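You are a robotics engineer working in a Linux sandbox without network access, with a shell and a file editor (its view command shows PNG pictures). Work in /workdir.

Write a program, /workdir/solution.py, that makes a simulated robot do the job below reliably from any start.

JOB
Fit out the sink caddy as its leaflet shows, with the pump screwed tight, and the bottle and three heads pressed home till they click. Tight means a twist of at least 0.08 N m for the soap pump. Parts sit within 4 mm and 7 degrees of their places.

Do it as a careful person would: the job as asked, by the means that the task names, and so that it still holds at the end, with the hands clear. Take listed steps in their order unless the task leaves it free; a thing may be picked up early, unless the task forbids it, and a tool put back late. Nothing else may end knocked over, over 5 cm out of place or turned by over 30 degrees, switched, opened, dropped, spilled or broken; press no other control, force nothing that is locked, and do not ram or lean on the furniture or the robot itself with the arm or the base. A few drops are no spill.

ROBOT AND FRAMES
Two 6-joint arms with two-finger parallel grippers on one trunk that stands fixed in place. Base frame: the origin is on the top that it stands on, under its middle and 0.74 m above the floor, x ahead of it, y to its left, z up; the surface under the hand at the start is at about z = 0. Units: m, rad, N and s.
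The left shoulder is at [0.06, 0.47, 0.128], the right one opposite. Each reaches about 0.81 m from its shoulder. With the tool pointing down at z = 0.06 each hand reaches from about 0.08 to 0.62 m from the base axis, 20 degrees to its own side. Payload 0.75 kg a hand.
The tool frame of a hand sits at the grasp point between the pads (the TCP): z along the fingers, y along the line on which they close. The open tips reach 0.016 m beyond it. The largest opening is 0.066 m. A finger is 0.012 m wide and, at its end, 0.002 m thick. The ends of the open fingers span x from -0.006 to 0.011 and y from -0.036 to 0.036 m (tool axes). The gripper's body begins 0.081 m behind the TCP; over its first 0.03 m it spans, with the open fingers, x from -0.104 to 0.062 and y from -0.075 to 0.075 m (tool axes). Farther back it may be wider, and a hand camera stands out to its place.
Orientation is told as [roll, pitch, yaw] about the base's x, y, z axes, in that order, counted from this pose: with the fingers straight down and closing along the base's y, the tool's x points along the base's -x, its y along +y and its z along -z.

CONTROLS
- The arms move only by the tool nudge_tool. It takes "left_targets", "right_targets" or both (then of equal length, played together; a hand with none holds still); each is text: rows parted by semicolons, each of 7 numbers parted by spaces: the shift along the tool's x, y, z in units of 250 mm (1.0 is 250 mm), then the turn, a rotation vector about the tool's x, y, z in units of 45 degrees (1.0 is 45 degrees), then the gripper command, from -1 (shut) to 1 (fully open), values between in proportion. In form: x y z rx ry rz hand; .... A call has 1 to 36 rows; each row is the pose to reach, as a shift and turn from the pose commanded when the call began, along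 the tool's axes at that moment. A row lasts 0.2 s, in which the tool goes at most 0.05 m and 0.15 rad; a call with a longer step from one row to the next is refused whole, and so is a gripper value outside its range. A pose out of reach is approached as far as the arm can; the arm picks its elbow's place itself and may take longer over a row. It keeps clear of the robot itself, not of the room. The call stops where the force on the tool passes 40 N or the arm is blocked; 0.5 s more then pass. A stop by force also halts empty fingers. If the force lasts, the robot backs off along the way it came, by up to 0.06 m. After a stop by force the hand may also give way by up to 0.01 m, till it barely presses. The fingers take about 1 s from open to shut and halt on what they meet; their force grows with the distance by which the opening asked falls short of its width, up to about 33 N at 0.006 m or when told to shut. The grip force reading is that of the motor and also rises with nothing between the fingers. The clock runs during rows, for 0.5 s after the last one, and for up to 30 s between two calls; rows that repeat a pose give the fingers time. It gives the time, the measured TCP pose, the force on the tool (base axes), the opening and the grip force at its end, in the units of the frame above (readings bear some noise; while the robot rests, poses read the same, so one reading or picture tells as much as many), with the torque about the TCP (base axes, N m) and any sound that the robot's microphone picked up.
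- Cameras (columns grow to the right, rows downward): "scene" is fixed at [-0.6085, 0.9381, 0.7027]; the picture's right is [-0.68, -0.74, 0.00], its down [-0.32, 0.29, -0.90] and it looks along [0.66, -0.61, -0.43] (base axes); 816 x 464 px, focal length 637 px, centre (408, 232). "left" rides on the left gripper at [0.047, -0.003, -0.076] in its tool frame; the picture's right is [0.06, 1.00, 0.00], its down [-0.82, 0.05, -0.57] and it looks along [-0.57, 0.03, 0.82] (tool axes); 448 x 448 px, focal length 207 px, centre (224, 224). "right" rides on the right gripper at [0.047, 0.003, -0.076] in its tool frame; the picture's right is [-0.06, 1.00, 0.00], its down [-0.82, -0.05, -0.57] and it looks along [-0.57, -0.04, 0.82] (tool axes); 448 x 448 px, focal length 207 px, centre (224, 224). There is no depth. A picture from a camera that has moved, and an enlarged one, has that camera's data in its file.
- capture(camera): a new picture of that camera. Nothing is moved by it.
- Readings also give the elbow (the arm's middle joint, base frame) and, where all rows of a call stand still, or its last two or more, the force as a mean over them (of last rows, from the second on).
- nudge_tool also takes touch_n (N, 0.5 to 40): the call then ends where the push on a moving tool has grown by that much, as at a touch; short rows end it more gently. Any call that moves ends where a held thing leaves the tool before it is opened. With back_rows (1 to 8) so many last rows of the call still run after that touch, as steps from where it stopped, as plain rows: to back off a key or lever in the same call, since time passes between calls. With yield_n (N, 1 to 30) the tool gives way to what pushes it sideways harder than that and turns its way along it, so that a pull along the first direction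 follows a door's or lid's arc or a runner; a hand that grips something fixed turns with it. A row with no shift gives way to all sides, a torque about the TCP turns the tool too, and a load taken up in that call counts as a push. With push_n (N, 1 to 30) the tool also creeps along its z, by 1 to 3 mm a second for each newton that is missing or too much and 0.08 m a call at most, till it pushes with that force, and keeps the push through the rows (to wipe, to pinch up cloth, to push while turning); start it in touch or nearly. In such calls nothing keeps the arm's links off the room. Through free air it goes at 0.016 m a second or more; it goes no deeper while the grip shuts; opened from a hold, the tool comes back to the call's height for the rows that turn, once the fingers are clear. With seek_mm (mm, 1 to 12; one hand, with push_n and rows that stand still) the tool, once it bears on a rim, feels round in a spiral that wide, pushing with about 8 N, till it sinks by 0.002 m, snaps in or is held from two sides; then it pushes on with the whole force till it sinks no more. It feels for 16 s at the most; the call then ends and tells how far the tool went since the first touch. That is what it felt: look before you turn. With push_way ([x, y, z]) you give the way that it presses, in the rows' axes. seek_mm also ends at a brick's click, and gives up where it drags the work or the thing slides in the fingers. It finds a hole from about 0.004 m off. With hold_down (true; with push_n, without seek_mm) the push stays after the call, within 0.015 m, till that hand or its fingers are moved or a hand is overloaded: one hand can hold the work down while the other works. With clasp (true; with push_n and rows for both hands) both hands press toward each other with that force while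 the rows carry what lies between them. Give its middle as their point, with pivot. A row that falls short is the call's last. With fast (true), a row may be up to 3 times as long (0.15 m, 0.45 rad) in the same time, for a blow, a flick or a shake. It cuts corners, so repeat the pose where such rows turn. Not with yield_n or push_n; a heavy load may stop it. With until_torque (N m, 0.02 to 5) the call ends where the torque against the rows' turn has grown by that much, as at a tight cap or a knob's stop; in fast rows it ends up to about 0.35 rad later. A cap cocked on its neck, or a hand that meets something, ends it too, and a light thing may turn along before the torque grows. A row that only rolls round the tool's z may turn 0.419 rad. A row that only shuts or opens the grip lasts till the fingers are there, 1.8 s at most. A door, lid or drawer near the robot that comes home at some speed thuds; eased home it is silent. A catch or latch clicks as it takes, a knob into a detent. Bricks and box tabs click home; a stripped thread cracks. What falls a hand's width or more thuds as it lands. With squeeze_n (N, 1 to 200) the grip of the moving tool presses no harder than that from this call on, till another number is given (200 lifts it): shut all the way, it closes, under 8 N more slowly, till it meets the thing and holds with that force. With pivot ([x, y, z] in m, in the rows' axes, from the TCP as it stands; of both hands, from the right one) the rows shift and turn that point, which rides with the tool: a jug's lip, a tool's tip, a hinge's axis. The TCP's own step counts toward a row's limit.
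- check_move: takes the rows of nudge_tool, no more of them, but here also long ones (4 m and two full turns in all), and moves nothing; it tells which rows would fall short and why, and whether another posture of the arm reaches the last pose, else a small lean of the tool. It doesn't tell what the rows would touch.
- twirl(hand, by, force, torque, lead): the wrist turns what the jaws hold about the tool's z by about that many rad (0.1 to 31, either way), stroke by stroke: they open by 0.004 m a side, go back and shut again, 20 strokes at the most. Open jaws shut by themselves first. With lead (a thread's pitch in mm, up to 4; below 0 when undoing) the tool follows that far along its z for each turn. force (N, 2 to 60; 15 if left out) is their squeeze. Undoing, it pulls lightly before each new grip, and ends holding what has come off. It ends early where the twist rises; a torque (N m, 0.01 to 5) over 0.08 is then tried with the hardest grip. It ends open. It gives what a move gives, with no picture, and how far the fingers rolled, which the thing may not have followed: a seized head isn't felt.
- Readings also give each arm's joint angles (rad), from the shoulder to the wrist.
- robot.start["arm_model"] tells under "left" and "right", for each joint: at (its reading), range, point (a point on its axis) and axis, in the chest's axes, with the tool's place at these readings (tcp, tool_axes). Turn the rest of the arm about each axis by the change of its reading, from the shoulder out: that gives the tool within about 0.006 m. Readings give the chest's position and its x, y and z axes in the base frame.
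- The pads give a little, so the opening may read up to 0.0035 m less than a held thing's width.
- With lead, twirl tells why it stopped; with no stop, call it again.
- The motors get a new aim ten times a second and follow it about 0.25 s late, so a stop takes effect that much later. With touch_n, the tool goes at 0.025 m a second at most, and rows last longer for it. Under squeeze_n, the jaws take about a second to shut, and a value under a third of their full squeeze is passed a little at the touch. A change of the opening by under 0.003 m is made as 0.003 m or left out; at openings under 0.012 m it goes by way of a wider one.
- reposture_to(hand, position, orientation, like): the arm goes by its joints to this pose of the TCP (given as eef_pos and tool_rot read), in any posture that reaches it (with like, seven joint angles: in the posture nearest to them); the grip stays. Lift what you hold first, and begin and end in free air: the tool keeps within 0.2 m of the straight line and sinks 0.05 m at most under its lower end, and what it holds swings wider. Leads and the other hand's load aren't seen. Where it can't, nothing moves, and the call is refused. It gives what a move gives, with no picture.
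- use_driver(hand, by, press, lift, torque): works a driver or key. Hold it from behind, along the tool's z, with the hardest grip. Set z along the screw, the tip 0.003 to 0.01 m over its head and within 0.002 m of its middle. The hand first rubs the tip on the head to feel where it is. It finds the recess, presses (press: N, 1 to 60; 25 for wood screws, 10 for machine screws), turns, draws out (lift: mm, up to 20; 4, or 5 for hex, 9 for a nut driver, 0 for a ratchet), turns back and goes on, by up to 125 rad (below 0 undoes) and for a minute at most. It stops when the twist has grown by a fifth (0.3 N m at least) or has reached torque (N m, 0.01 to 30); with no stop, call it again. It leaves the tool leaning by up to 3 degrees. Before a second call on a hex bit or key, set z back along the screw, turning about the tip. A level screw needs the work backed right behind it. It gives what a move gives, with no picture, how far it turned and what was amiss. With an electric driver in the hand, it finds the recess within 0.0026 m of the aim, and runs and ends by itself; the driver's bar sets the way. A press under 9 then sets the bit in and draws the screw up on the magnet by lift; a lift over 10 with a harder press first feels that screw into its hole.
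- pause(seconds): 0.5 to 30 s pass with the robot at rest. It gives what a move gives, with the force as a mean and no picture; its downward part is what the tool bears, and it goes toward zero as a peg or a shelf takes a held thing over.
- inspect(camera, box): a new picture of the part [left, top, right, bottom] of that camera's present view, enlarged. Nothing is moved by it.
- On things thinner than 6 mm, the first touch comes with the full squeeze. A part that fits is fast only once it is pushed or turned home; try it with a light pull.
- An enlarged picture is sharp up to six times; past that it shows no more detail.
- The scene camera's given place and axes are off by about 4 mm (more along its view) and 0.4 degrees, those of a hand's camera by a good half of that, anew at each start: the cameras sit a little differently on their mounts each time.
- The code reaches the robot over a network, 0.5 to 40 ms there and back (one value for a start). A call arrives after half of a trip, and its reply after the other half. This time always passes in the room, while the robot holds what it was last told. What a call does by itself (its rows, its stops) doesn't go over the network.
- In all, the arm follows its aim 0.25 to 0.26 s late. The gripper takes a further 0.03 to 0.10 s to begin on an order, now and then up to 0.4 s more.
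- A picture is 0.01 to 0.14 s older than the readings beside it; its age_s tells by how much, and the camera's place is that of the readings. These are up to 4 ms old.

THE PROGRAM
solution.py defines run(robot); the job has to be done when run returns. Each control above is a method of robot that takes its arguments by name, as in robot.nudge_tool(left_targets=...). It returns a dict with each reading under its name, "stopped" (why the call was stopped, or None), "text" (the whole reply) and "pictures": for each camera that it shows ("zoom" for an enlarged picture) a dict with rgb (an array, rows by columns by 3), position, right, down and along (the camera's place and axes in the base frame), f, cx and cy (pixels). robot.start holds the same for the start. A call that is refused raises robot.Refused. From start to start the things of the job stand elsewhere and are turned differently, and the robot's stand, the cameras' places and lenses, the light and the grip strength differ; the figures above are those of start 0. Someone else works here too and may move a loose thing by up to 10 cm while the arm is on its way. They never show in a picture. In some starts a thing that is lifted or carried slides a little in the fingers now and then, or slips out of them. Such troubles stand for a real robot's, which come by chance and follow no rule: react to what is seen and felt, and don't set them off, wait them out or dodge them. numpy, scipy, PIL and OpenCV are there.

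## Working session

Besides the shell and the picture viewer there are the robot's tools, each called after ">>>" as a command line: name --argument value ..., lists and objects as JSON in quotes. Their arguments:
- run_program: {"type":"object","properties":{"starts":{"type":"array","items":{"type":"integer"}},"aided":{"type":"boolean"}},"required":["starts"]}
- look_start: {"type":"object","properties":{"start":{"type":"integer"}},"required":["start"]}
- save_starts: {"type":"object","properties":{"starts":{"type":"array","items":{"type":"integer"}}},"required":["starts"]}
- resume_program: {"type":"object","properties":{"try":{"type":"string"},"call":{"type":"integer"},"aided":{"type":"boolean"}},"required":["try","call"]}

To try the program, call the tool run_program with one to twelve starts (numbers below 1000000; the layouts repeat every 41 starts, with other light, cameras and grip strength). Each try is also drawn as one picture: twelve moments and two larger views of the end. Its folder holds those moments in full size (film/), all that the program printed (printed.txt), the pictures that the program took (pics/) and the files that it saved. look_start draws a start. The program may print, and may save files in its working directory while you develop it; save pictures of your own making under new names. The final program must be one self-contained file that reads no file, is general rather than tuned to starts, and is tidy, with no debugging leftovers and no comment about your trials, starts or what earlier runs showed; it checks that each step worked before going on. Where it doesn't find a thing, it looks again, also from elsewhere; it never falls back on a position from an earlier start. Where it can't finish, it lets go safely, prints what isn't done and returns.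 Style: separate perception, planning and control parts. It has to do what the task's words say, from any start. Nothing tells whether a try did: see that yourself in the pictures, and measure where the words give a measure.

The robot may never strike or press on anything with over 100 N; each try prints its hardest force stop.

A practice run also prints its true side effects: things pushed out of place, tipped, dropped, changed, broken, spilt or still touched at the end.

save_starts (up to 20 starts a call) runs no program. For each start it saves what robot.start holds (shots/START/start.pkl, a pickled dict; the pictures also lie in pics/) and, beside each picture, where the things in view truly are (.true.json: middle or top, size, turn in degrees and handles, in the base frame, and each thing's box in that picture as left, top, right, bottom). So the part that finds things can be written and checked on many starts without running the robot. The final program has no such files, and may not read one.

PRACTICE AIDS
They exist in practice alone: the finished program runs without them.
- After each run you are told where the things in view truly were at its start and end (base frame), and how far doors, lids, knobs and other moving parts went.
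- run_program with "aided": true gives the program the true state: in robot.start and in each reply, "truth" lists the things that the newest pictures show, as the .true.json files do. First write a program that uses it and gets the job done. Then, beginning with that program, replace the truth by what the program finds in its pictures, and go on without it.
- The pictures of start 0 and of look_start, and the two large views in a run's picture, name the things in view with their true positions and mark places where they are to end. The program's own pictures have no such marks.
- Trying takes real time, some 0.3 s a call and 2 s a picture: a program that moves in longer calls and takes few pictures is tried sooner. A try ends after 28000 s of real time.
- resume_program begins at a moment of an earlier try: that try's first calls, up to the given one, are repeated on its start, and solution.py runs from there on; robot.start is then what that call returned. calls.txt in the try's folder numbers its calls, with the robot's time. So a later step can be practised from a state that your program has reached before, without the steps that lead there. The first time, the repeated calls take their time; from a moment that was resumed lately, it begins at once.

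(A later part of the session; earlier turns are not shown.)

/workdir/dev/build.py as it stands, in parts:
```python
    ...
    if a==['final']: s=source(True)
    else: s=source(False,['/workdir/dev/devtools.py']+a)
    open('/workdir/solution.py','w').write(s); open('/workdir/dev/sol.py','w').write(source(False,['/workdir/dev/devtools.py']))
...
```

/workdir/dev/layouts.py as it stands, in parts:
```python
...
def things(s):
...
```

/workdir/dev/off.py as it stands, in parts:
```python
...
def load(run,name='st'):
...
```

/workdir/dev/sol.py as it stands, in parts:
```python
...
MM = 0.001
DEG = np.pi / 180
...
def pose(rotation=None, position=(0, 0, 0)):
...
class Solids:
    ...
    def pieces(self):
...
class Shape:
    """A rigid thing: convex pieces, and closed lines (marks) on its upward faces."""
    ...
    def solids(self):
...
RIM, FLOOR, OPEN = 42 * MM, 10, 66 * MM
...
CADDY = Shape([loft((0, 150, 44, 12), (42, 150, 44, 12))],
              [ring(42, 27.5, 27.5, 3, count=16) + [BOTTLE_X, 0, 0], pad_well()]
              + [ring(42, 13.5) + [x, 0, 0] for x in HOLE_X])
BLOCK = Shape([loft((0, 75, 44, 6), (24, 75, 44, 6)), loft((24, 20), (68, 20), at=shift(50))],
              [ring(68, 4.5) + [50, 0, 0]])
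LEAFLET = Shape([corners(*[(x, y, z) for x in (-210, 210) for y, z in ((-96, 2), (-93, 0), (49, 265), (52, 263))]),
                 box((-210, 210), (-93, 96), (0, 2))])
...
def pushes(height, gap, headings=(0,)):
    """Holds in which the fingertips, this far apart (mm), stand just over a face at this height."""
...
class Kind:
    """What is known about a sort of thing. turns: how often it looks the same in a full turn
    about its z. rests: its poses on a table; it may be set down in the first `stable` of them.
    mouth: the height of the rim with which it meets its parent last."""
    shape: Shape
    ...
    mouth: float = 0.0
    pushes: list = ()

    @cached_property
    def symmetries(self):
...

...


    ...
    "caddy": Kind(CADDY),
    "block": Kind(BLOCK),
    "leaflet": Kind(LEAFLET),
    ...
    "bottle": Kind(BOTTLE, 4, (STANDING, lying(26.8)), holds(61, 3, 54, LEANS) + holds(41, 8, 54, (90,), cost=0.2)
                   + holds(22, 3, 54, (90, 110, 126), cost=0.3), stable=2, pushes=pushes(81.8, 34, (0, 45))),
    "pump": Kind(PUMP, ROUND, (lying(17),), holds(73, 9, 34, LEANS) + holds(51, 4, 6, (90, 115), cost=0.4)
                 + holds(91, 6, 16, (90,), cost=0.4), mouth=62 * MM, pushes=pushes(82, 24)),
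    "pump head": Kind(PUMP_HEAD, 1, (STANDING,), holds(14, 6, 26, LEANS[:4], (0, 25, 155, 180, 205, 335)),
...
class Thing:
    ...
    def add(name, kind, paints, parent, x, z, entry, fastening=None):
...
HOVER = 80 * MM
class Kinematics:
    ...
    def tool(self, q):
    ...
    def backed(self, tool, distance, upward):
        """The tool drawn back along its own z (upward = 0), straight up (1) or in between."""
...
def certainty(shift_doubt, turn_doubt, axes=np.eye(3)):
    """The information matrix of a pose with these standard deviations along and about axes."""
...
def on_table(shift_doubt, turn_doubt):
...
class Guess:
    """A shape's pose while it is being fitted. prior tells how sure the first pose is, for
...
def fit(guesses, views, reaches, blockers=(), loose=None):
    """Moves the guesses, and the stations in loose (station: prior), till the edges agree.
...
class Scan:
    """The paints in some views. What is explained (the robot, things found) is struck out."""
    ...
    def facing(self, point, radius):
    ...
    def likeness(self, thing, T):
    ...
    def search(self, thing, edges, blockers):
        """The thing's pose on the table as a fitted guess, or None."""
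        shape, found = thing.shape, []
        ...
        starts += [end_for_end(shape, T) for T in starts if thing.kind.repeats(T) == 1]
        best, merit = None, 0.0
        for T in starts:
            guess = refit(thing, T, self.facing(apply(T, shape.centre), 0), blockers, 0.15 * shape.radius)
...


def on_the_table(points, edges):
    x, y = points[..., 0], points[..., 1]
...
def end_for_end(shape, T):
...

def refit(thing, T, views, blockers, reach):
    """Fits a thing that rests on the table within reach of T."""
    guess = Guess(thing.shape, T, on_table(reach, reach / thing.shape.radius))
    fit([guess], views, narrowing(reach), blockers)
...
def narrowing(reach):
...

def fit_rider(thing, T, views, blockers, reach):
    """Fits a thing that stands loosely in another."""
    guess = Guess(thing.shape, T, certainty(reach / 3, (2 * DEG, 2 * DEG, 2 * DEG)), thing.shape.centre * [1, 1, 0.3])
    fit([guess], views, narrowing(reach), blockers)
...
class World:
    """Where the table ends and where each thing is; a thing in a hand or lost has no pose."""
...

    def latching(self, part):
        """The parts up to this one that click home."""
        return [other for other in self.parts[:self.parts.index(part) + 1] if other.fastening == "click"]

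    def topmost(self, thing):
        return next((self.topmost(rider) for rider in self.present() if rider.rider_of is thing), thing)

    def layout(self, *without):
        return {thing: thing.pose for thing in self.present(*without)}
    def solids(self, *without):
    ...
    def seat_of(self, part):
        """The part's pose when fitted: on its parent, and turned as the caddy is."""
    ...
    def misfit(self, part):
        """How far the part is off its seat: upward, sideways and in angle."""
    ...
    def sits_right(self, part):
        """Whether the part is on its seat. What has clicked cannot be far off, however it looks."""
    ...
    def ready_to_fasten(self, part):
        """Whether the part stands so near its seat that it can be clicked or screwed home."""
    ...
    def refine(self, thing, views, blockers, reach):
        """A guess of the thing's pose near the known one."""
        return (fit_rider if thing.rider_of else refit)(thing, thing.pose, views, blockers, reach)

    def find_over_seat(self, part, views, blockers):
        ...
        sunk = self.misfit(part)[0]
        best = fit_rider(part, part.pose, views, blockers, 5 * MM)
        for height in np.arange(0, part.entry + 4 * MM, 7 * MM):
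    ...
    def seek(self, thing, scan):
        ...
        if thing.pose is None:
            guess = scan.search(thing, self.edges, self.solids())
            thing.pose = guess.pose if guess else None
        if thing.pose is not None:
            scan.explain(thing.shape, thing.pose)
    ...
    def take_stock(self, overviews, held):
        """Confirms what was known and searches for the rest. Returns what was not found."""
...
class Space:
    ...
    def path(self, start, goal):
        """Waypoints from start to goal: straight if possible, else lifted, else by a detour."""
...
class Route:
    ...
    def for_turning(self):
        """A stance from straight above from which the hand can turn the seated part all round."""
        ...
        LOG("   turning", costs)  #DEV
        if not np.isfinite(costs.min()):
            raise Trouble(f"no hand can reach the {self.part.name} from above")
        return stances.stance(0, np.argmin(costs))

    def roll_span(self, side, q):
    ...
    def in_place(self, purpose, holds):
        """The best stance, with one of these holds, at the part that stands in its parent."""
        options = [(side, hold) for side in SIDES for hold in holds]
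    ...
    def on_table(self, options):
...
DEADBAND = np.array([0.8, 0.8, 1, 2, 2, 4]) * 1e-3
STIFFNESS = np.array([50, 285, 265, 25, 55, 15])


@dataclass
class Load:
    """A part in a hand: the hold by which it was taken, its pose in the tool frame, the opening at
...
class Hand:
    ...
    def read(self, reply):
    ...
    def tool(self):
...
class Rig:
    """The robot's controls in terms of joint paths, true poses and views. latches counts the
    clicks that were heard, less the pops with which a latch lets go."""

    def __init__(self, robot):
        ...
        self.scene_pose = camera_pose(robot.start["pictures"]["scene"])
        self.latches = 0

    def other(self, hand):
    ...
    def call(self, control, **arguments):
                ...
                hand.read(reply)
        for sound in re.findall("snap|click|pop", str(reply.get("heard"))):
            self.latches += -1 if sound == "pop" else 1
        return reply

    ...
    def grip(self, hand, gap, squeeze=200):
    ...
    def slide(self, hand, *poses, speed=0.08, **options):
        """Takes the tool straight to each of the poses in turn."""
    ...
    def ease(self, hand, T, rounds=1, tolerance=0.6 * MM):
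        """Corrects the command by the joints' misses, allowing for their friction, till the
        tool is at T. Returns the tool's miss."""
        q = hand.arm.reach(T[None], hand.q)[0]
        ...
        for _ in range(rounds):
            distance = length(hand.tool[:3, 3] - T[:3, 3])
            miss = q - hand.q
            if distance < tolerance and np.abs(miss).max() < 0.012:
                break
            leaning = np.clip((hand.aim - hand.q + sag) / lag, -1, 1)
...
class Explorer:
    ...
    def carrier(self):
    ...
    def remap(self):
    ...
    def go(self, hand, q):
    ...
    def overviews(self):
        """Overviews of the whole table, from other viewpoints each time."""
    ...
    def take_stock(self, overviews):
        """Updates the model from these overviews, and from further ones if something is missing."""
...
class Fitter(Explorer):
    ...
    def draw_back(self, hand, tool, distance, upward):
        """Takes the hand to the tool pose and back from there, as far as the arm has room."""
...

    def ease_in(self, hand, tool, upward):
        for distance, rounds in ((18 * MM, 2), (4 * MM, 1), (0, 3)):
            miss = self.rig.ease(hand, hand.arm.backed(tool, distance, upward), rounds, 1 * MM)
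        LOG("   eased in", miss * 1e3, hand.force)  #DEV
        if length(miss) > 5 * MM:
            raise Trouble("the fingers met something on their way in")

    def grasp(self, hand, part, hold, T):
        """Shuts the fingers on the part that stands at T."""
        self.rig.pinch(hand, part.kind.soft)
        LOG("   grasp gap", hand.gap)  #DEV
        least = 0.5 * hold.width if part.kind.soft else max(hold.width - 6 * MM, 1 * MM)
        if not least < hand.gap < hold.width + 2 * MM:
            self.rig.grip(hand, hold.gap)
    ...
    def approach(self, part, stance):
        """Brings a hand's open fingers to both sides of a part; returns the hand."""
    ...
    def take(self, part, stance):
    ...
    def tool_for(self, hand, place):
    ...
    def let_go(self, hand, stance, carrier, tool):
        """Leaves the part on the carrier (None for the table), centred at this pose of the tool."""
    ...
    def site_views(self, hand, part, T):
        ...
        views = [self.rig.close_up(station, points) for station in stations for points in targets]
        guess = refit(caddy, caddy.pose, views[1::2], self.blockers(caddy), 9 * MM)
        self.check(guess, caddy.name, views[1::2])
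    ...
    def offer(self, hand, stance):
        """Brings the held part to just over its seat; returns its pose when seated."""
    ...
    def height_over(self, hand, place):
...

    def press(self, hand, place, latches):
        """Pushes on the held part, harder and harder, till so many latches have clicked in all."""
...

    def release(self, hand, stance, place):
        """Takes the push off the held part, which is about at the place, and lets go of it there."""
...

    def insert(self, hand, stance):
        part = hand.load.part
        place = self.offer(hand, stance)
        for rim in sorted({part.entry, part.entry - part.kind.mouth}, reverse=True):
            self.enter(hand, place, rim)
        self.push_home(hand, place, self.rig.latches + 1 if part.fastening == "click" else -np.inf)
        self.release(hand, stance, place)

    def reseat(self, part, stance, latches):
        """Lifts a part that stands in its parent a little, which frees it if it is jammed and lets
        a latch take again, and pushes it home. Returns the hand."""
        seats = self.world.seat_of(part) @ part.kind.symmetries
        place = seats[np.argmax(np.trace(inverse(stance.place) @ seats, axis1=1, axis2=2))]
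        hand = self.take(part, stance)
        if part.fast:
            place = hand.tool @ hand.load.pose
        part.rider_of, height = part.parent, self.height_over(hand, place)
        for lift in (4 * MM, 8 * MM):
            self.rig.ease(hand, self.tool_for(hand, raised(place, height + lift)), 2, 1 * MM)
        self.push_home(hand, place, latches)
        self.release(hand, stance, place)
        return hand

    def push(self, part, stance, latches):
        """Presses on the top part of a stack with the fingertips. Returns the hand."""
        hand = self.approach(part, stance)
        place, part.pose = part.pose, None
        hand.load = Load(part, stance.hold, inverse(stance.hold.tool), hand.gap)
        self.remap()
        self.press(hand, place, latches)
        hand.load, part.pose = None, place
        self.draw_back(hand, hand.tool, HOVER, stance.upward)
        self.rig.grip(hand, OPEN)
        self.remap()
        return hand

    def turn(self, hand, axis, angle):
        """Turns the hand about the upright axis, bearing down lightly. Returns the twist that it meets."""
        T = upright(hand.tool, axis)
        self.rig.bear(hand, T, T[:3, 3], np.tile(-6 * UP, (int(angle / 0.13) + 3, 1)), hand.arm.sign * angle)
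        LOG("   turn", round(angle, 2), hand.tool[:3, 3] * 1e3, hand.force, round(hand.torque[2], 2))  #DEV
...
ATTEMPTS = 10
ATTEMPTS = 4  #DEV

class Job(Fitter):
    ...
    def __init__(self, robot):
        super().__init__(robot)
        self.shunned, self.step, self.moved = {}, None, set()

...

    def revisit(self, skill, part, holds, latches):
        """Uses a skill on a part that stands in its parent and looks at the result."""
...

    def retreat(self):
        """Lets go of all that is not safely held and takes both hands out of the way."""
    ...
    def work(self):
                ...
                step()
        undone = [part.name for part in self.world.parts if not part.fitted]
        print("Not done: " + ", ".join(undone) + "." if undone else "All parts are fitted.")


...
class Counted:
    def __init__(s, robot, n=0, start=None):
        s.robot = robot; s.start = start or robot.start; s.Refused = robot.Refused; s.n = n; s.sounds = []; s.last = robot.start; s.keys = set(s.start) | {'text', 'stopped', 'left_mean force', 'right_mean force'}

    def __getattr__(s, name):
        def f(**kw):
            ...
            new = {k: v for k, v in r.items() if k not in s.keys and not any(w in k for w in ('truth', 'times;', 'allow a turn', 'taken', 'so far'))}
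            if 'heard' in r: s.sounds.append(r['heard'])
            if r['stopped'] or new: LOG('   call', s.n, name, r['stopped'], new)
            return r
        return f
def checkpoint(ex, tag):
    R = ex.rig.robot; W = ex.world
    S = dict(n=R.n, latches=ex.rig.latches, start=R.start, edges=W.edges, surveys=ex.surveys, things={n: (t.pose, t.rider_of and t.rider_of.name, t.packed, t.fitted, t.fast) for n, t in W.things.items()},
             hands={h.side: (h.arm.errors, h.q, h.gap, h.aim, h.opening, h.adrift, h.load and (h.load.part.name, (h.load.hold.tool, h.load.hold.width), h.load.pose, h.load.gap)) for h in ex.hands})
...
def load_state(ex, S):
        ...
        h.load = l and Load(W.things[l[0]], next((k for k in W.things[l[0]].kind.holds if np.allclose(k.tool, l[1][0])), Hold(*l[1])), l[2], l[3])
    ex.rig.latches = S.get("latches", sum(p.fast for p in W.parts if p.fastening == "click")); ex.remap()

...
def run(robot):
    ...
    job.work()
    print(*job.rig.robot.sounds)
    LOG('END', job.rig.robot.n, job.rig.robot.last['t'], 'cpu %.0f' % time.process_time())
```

View /workdir/dev/m.png

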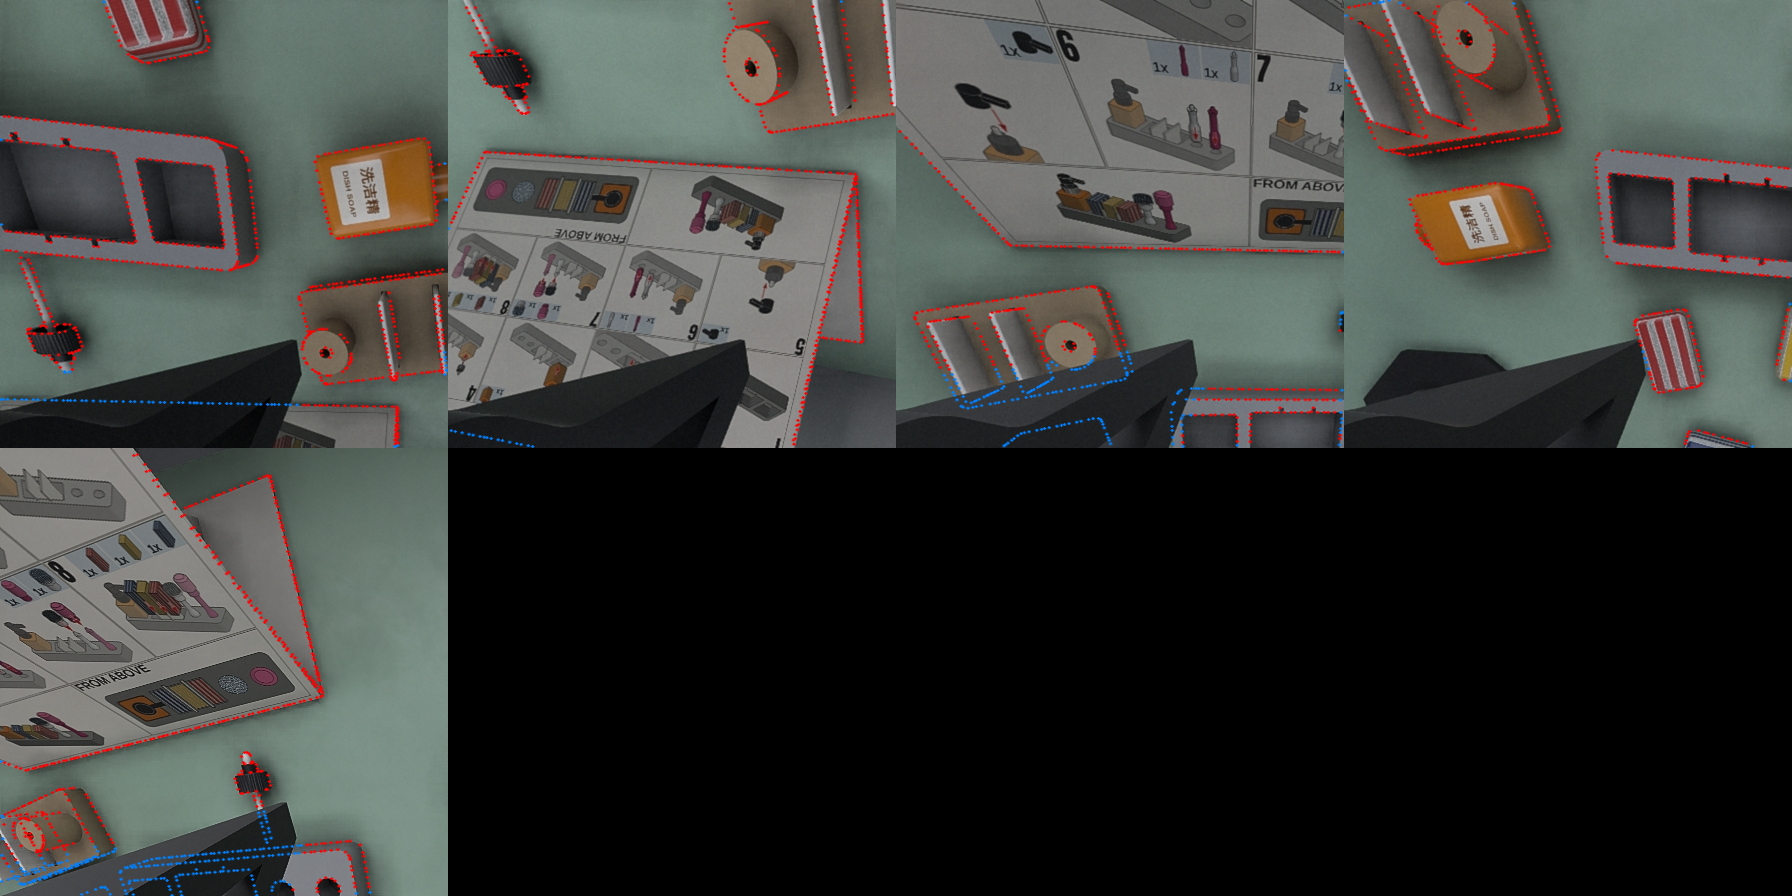

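```bash
cd /workdir/dev && cat > t34.py <<'E'
from off import *
import sol
sol.LOG=lambda *a: None
TOWER=Shape(BLOCK.pieces[1:],BLOCK.marks); seen=set()
for f in sorted(glob.glob('/workdir/runs/*/st1.pkl'),reverse=True):
    run=os.path.dirname(f); s=run.split('start')[1]
    if s in seen: continue
    seen.add(s)
    rig,out,X=load(run,'st1'); W=World(); W.caddy.pose=X['caddy']; ov=[v for s_,v in out]
    miss=W.take_stock(ov,[]); b=W.block
    scan=Scan([v for g in ov for v in g[1:]]); V=scan.facing(b.pose[:3,3],0); r=[]
    for T in (b.pose,end_for_end(BLOCK,b.pose)):
        g=refit(b,T,V,W.solids(b,W.things['first divider'],W.things['second divider']),0.15*BLOCK.radius)
        t=Guess(TOWER,g.pose,on_table(1*MM,1*DEG)); fit([t],V,narrowing(3*MM),[]); r+=[scan.likeness(b,g.pose),g.support,t.support]
    print(s,np.round(r,2),[t.name for t in miss],W.things['second divider'].rider_of is b)
E
time python3 t34.py
```

```text
7 [0.89 0.8  0.69 0.78 0.67 0.07] [] True
6 [0.93 0.82 0.59 0.78 0.75 0.07] [] True
5 [0.89 0.79 0.6  0.79 0.73 0.06] [] True
4 [0.87 0.79 0.58 0.79 0.67 0.05] [] True
3 [0.88 0.75 0.51 0.84 0.75 0.08] [] True
22 [0.9  0.8  0.58 0.8  0.71 0.09] [] True
2 [0.85 0.76 0.55 0.75 0.7  0.07] [] True
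1 [0.84 0.68 0.59 0.74 0.61 0.12] [] True
23 [0.83 0.77 0.48 0.8  0.77 0.11] [] True
real	1m3.936s
user	1m10.830s
sys	0m0.256s
```

```bash
cd /workdir && grep -n "class Trouble" -A16 dev/src/00_head.py; grep -n "def unit" -A3 dev/src/00_head.py; python3 - <<'E'
import pickle
S=pickle.load(open('shots/3/start.pkl','rb')); print(S.keys())
import json,glob
print(open(glob.glob('shots/3/pics/*scene.true.json')[0]).read()[:900])
E
grep -h "eased in" runs/056_*/log.txt | python3 -c "
import sys,re,numpy as np
a=np.array([[float(x) for x in re.findall(r'-?\d+\.?\d*(?:e-?\d+)?',l)] for l in sys.stdin]); print(len(a)); m=np.linalg.norm(a[:,:3],axis=1); f=(a[:,:3]*a[:,3:]).sum(1)/m
print(np.percentile(m,[50,90,97,100]).round(1), np.percentile(f,[50,90,97,100]).round(1)); print(a[(m>2.5)|(np.linalg.norm(a[:,3:],axis=1)>10)])"
```

```text
25:class Trouble(Exception):
26-    """A step did not work as planned; the caller looks again and decides what to do."""
27-
28-
29-class Stuck(Trouble):
30-    """A step did not work, although everything is where it was thought to be."""
31-
32-
33-class OutOfReach(Stuck):
34-    """The robot will not go to a pose."""
35-
36-
37-# ======================================================================================
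38-# Geometry
39-# ======================================================================================
40-
41-def pose(rotation=None, position=(0, 0, 0)):
107:def unit(v):
108-    return v / np.maximum(length(v), 1e-12)[..., None]
109-
110-
dict_keys(['stopped', 'text', 't', 'left_eef_pos', 'left_tool_rot', 'left_wrist_force', 'left_wrist_torque', 'left_finger_gap', 'left_finger_force', 'left_joint angles', 'left_elbow', 'right_eef_pos', 'right_tool_rot', 'right_wrist_force', 'right_wrist_torque', 'right_finger_gap', 'right_finger_force', 'right_joint angles', 'right_elbow', 'chest position', 'chest axes', 'pictures', 'arm_model'])
{"time_s": 0.0, "things": [{"name": "sink caddy", "centre": [0.316, 0.123, 0.021], "size": [0.3, 0.088, 0.042], "yaw": -90.0, "tilt": 0, "foot_top_z": [0.0, 0.042], "box": [255, 242, 375, 359]}, {"name": "caddy divider", "centre": [0.394, 0.44, 0.032], "size": [0.004, 0.069, 0.056], "yaw": -78.0, "tilt": 0, "foot_top_z": [0.004, 0.06], "box": [123, 383, 191, 413]}, {"name": "caddy divider", "centre": [0.404, 0.396, 0.032], "size": [0.004, 0.069, 0.056], "yaw": -78.0, "tilt": 0, "foot_top_z": [0.004, 0.06], "box": [140, 360, 203, 389]}, {"name": "washing-up pad", "centre": [0.047, 0.169, 0.013], "size": [0.026, 0.056, 0.085], "yaw": 96.0, "tilt": 90, "foot_top_z": [0.0, 0.026], "box": [481, 309, 523, 351]}, {"name": "washing-up pad", "centre": [0.2, 0.071, 0.013], "size": [0.026, 0.056, 0.085], "yaw": 173.0, "tilt": 90, "foot_top_z": [0.0, 0.026], "box": [374, 274, 430, 307]}, {"name": "w
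163
[0.9 1.7 2.4 5.5] [-0.1  1.6  2.6 14.4]
[[ 0.99  1.58  2.15 -0.2  -1.4  -0.5 ]
 [-1.29 -0.43 -3.47  1.8   2.2   0.  ]
 [-0.91  1.69 -2.01  1.4  -2.3  -0.4 ]
 [ 1.29 -0.19  0.75  8.2  -2.7  14.1 ]
 [ 0.09 -1.12 -5.35  3.    3.5  -1.2 ]]
```

```bash
cd /workdir && cat > /tmp/e.py <<'E'
import sys; sys.path.insert(0,'dev'); from sub import *
# block
sub('10_shapes','LEAFLET = Shape','TOWER = Shape(BLOCK.pieces[1:], BLOCK.marks)\nLEAFLET = Shape')
sub('15_parts','''    mouth: the height of the rim with which it meets its parent last."""''','''    mouth: the height of the rim with which it meets its parent last. telltale: a piece that tells
    which way round it stands."""''')
sub('15_parts','    pushes: list = ()\n','    pushes: list = ()\n    telltale: Shape = None\n')
sub('15_parts','Kind(BLOCK)','Kind(BLOCK, telltale=TOWER)')
sub('15_parts','pushes=pushes(81.8, 34, (0, 45))','pushes=pushes(81.8, 34) + pushes(81.8, 46, (45,))')
sub('15_parts',', mouth=62 * MM, pushes=pushes(82, 24))',', mouth=62 * MM)')
between('40_detection','        best, merit = None, 0.0\n        for T in starts','def on_the_table','''        rated = [self.rate(thing, T, blockers) for T in starts]
        merit, T = max(rated, key=lambda entry: entry[0], default=(0, None))
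        return T if merit else None

    def rate(self, thing, T, blockers):
        """Fits a thing near T. Returns how well it fits there (0 if it won't do) and its pose."""
        shape, views = thing.shape, self.facing(apply(T, thing.shape.centre), 0)
        guess = refit(shape, T, views, blockers, 0.15 * shape.radius)
        likeness = self.likeness(thing, guess.pose)
        centre = apply(guess.pose, shape.centre)[None]
        LOG("      candidate", thing.name, centre * 1e3, round(np.degrees(np.arctan2(guess.pose[1, 0], guess.pose[0, 0]))), round(likeness, 2), round(guess.support, 2)) if likeness > 0.25 and guess.support > 0.4 else 0  #DEV
        if likeness < 0.25 or guess.support < 0.4 or any(solids.distance(centre).min() < 0.5 * MM for solids in blockers):
            return 0, T
        telltale = refit(thing.kind.telltale, guess.pose, views, blockers, 1 * MM).support if thing.kind.telltale else 0
        return likeness + guess.support + telltale, guess.pose


''')
sub('40_detection','''"""The thing's pose on the table as a fitted guess, or None."""''','''"""The thing's pose on the table, or None."""''')
sub('40_detection','''def refit(thing, T, views, blockers, reach):
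    """Fits a thing that rests on the table within reach of T."""
    guess = Guess(thing.shape, T, on_table(reach, reach / thing.shape.radius))''','''def refit(shape, T, views, blockers, reach):
    """Fits a shape that rests on the table within reach of T."""
    guess = Guess(shape, T, on_table(reach, reach / shape.radius))''')
sub('45_world','''def fit_rider(thing, T, views, blockers, reach):
    """Fits a thing that stands loosely in another."""
    guess = Guess(thing.shape, T, certainty(reach / 3, (2 * DEG, 2 * DEG, 2 * DEG)), thing.shape.centre * [1, 1, 0.3])''','''def fit_rider(shape, T, views, blockers, reach):
    """Fits a shape that stands loosely in another."""
    guess = Guess(shape, T, certainty(reach / 3, 2 * DEG), shape.centre * [1, 1, 0.3])''')
sub('45_world','else refit)(thing, thing.pose','else refit)(thing.shape, thing.pose')
sub('45_world','fit_rider(part, ','fit_rider(part.shape, ',0)
sub('45_world','''            guess = scan.search(thing, self.edges, self.solids())
            thing.pose = guess.pose if guess else None
''','''            thing.pose = scan.search(thing, self.edges, self.solids())
''')
sub('85_skills','refit(caddy, caddy.pose','refit(CADDY, caddy.pose')
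between('45_world','    def latching(self','    def layout','''    def latching(self, part):
        """The parts up to this one that click home, the most likely to be loose first: what has not
        clicked or stands high, then the bottle, which every twist of the pump works on, then the latest."""
        due = [other for other in self.parts[:self.parts.index(part) + 1] if other.fastening == "click"]
        return sorted(due[:1] + due[:0:-1], key=lambda other: other.fast and self.misfit(other)[0] < 2.5 * MM)

''')
# rig
sub('70_control','''latches counts the
    clicks that were heard, less the pops with which a latch lets go."""''','''clicks counts the
    latches that were heard to take, and pops those that were heard to let go."""''')
sub('70_control','        self.latches = 0\n','        self.clicks = self.pops = 0\n')
between('70_control','        for sound in re.findall','        return reply','''        heard = str(reply.get("heard"))
        self.clicks += heard.count("snap") + heard.count("click")
        self.pops += heard.count("pop")
''')
sub('70_control','''STIFFNESS = np.array([50, 285, 265, 25, 55, 15])
''','''STIFFNESS = np.array([50, 285, 265, 25, 55, 15])
RESISTANCE = 10.0
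''')
sub('70_control','''        tool is at T. Returns the tool's miss."""''','''        tool is at T or something resists. Returns the tool's miss."""''')
sub('70_control','''            distance = length(hand.tool[:3, 3] - T[:3, 3])
            miss = q - hand.q
            if distance < tolerance and np.abs(miss).max() < 0.012:
''','''            away, miss = hand.tool[:3, 3] - T[:3, 3], q - hand.q
            distance = length(away)
            if distance < tolerance and np.abs(miss).max() < 0.012 or hand.force @ unit(away) > RESISTANCE:
''')
# skills
between('85_skills','    def ease_in(self','    def grasp','''    def ease_in(self, hand, tool, upward):
        """Takes the open fingers the last of the way; if they bear on something there, the push is taken off."""
        for distance, rounds in ((18 * MM, 2), (4 * MM, 1), (0, 3)):
            miss = self.rig.ease(hand, hand.arm.backed(tool, distance, upward), rounds, 1 * MM)
        if length(miss) > 2.5 * MM:
            miss = self.rig.ease(hand, tool, 3, 1.5 * MM)
        LOG("   eased in", miss * 1e3, hand.force)  #DEV
        if length(miss) > 5 * MM:
            raise Trouble("the fingers met something on their way in")
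        if hand.force[2] > 0.7 * RESISTANCE:
            self.rig.slide(hand, raised(hand.tool, 1.5 * MM))

''')
between('85_skills','    def press(self','    def release','''    def press(self, hand, place, clicks):
        """Pushes on the held part, harder and harder, till more than so many clicks have been heard."""
        force = 10
        with suppress(Trouble):
            while self.rig.clicks == clicks and force < 50 and hand.force[2] < 35 \\
                    and self.height_over(hand, place) > -4 * MM:
                self.bear_on(hand, place, 0, np.array([-force * UP] * 4))
                force += 4
        hand.load.part.fast |= self.rig.clicks > clicks

    def push_home(self, hand, place):
        """Takes the held part, which has entered, to its seat."""
        part, clicks = hand.load.part, self.rig.clicks
        part.rider_of = part.parent
        if self.sink(hand, place) > 11 * MM and self.rig.clicks == clicks and not part.fast:
            self.back_out(hand, place)
        if part.fastening == "click":
            self.press(hand, place, clicks)

''')
between('85_skills','    def insert(self','    def turn(self','''    def insert(self, hand, stance):
        """Puts the held part into its seat. A thread is left to meet its mate under the part's own weight."""
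        part = hand.load.part
        place = self.offer(hand, stance)
        for rim in sorted({part.entry, part.entry - part.kind.mouth}, reverse=True):
            self.enter(hand, place, rim)
        if part.fastening == "screw":
            self.let_go(hand, stance, part.parent, hand.tool)
        else:
            self.push_home(hand, place)
            self.release(hand, stance, place)

    def reseat(self, part, stance):
        """Lifts a part that stands in its parent a little, which frees it if it is jammed and lets
        a latch take again, and pushes it home. Returns the hand."""
        seats = self.world.seat_of(part) @ part.kind.symmetries
        place = seats[np.argmax(np.trace(inverse(stance.place) @ seats, axis1=1, axis2=2))]
        hand = self.take(part, stance)
        if part.fast:
            place = hand.tool @ hand.load.pose
        part.rider_of, height = part.parent, self.height_over(hand, place)
        for lift in (4 * MM, 8 * MM):
            self.rig.ease(hand, self.tool_for(hand, raised(place, height + lift)), 2, 1 * MM)
        LOG("   lifted", round(self.height_over(hand, place) * 1e3, 1), hand.force)  #DEV
        self.push_home(hand, place)
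        self.release(hand, stance, place)
        return hand

    def push(self, part, stance):
        """Presses on a part with the fingertips. Returns the hand."""
        hand = self.approach(part, stance)
        place, part.pose = part.pose, None
        hand.load = Load(part, stance.hold, inverse(stance.hold.tool), hand.gap)
        self.remap()
        self.press(hand, place, self.rig.clicks)
        hand.load, part.pose = None, place
        self.draw_back(hand, hand.tool, HOVER, stance.upward)
        self.rig.grip(hand, OPEN)
        self.remap()
        return hand

''')
sub('55_regrasp','''at the part that stands in its parent."""''','''at the part that stands in its parent, or None."""''')
sub('55_regrasp','''        if not np.isfinite(costs.min()):
            raise Trouble(f"no hand can get at the {self.part.name} again")
        return stances.stance(0, np.argmin(costs))
''','''        return stances.stance(0, np.argmin(costs)) if np.isfinite(costs.min()) else None
''')
between('90_job','    def revisit(self','    def retreat','''    def revisit(self, skill, part, holds):
        """Uses a skill on a part that stands in its parent, if a hand can get at it, and looks at the result."""
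        stance = self.route(part).in_place(skill.__name__, holds)
        if stance:
            self.verify(skill(part, self.attempt(skill.__name__, stance)), part)

    def secure(self, part):
        """Presses home what has a latch, in the grip and then with the fingertips, till every latch
        up to this part has been heard to take, or has borne the hardest push twice and sits low."""
        due = self.world.latching(part)
        owed = lambda: len(due) - (self.rig.clicks - self.rig.pops + self.unheard)
        for other in 2 * due[:2]:
            for skill, holds in ((self.reseat, other.kind.holds), (self.push, other.kind.pushes)):
                if owed() > 0:
                    self.revisit(skill, other, holds)
        if part in due:
            part.fast = owed() <= 0 or self.world.misfit(part)[0] < 2 * MM
        self.unheard += owed() - sum(not other.fast for other in due)

    def fit_part(self, part):
        """One try at fitting a part; it counts as fitted once it is seen to sit right."""
        self.make_room(part)
        if part.pose is None and not self.carrier():
            raise Trouble(f"the {part.name} was not found")
        if part.rider_of is not part.parent:
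            self.verify(self.bring(part), part)
        elif not self.world.sits_right(part) and not self.world.ready_to_fasten(part):
            self.revisit(self.reseat, part, part.kind.holds)
        checkpoint(self, "released")  #DEV
        if part.fastening == "screw" and self.world.ready_to_fasten(part) and not self.world.sits_right(part):
            self.secure(part)
            route, part.fast = self.route(part), False
            self.verify(self.screw(part, self.attempt("turn", route.for_turning()), route), part)
        if self.world.ready_to_fasten(part) or not part.fastening:
            self.secure(part)
        part.fitted = self.world.sits_right(part)

''')
sub('90_job','self.shunned, self.step, self.moved = {}, None, set()','self.shunned, self.step, self.moved, self.unheard = {}, None, set(), 0')
sub('90_job','''        undone = [part.name for part in self.world.parts if not part.fitted]
''','''        undone = [part.name for part in self.world.parts if not part.fitted]
        undone += ["a latch that was not heard to click"] * (self.unheard > 0)
''')
sub('90_job','ATTEMPTS = 4  #DEV','ATTEMPTS = 6  #DEV')
# dev
sub('devtools','latches=ex.rig.latches,','clicks=(ex.rig.clicks, ex.rig.pops, ex.unheard),')
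sub('devtools','''ex.rig.latches = S.get("latches", sum(p.fast for p in W.parts if p.fastening == "click"));''','''ex.rig.clicks, ex.rig.pops, ex.unheard = S.get("clicks", (S.get("latches", 0), 0, 0));''')
sub('devtools',"            if 'heard' in r: s.sounds.append(r['heard'])\n","            if 'heard' in r: s.sounds.append(r['heard'])\n            if r.get('truth'): s.truth = r['truth']; s.truths.append((s.n, r['truth']))\n")
sub('devtools',"s.sounds = [];","s.sounds = []; s.truths = [];")
sub('devtools','''    print(*job.rig.robot.sounds)
''','''    print(*job.rig.robot.sounds)
    with suppress(Trouble): dump(job.rig, job.overviews(), 'end.pkl', caddy=job.world.caddy.pose); checkpoint(job, 'end')
    pickle.dump(job.rig.robot.truths, open('truths.pkl', 'wb'))
''')
E
python3 /tmp/e.py; grep -n "\bre\.\|topmost\|latches" dev/src/* | head; sed -n 1,24p dev/src/00_head.py; python3 dev/build.py; cd dev; python3 t30.py 056_start3 | grep -v "pad\|cup\|dish" | head -20
```

```text
dev/src/70_control.py:58:    latches that were heard to take, and pops those that were heard to let go."""
"""Fits out the sink caddy in the order of its leaflet.

Perception fits known shapes to the edges in the pictures and calibrates both arms on the caddy.
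Planning chooses hands, grasps, regrasps and free paths. Control carries them out and checks them.
Poses are 4 x 4 matrices in the base frame (m, rad); shapes are given in mm.
"""
import itertools
import re
from contextlib import suppress
from dataclasses import dataclass
from functools import cached_property, lru_cache

import cv2
import numpy as np
from scipy.optimize import least_squares
from scipy.spatial import ConvexHull
from scipy.spatial.transform import Rotation

MM = 0.001
DEG = np.pi / 180
UP = np.array([0.0, 0.0, 1.0])
SIDES = ("left", "right")


2832 lines
   confirm caddy 0.98 5.71 0.9
      candidate leaflet [[604.99 200.12 132.51]] -87 0.93 0.92
      candidate leaflet [[605.25 200.07 132.51]] 93 0.58 0.62
   seek leaflet [604.99 200.12 132.51]
      candidate block [[409.19 394.65  33.99]] -78 0.88 0.75
      candidate block [[409.17 394.87  33.99]] 102 0.84 0.75
   seek block [409.19 394.65  33.99]
   confirm first divider 0.9 0.4 0.0
   seek first divider [409.25 395.16  31.63]
   confirm second divider 0.98 0.45 0.0
   seek second divider [400.09 439.08  31.67]
      candidate bottle [[298.29 389.83  26.8 ]] -151 0.86 0.96
      candidate bottle [[298.29 389.84  26.8 ]] -154 0.86 0.96
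      candidate bottle [[299.15 385.8   26.8 ]] 147 0.69 0.5
      candidate bottle [[299.15 385.79  26.8 ]] 148 0.69 0.5
   seek bottle [298.29 389.83  26.8 ]
      candidate pump [[424.8   79.09  17.  ]] -179 0.71 0.76
   seek pump [424.8   79.09  17.  ]
      candidate pump head [[ 223.34 -134.52   10.36]] 115 0.52 0.85
   seek pump head [ 223.34 -134.52   10.36]
```

```bash
cd /workdir && sed -i '/^import re$/d' dev/src/00_head.py && cat > /tmp/e.py <<'E'
import sys; sys.path.insert(0,'dev'); from sub import *
sub('devtools',"    pickle.dump(job.rig.robot.truths,","    job.rig.robot.capture(camera='scene'); pickle.dump(job.rig.robot.truths,")
E
python3 /tmp/e.py; python3 dev/build.py; cat > dev/ev.py <<'E'
import sys,glob,pickle,re,numpy as np
WANT={'caddy divider':[(-39.5,38),(-4.5,38)],'washing-up pad':[(-57,53),(-22,53),(13,53)],'dish soap bottle':[(-113,58)],'soap pump':[(-113,83)],'pump head':[(-99.5,133.3)],
'dish brush handle':[(62,63.5)],'cup brush handle':[(118,73.5)],'dish brush head':[(62,126.7)],'cup brush head':[(118,155)]}
def judge(T):
    c=next(t for t in T if t['name']=='sink caddy'); a=np.radians(c['yaw']); R=np.array([[np.cos(a),np.sin(a),0],[-np.sin(a),np.cos(a),0],[0,0,1]]); out=[]
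    for n,W in WANT.items():
        G=sorted([((R@(np.array(t['centre'])-[*c['centre'][:2],0]))*1e3,t) for t in T if t['name']==n],key=lambda x:x[0][0])
        if len(G)!=len(W): out.append((n,99,0,0,None)); continue
        for (p,t),(x,z) in zip(G,W):
            per={'caddy divider':180,'washing-up pad':180,'dish soap bottle':90,'pump head':360}.get(n); yaw=(t['yaw']-c['yaw']+per/2)%per-per/2 if per else 0
            d=p-[x,0,z]; out.append((n,np.linalg.norm(d),yaw,min(t['tilt'],180-t['tilt']),d.round(1)))
    return out
if __name__=='__main__':
  for run in sorted(glob.glob('/workdir/runs/%03d_start*'%int(sys.argv[1])),key=lambda r:int(r.split('start')[1])):
    L=open(run+'/log.txt').read(); print('==',run.split('/')[-1],(re.findall('END.*',L) or ['running'])[0])
    try: print('  ',open(run+'/printed.txt').read().strip().replace('\n',' | ')[:600])
    except Exception: pass
    try: TT=pickle.load(open(run+'/truths.pkl','rb'))
    except Exception: continue
    if not TT: continue
    T=max((t for n,t in TT[-40:][::-1]),key=len); J=judge(T)
    print('   worst %.1f mm %.0f deg;'%(max(j[1] for j in J),max(np.hypot(j[2],j[3]) for j in J)),[(j[0],j[4],j[2],j[3]) for j in J if j[1]>3 or np.hypot(j[2],j[3])>4])
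E
```

```text
2831 lines
```

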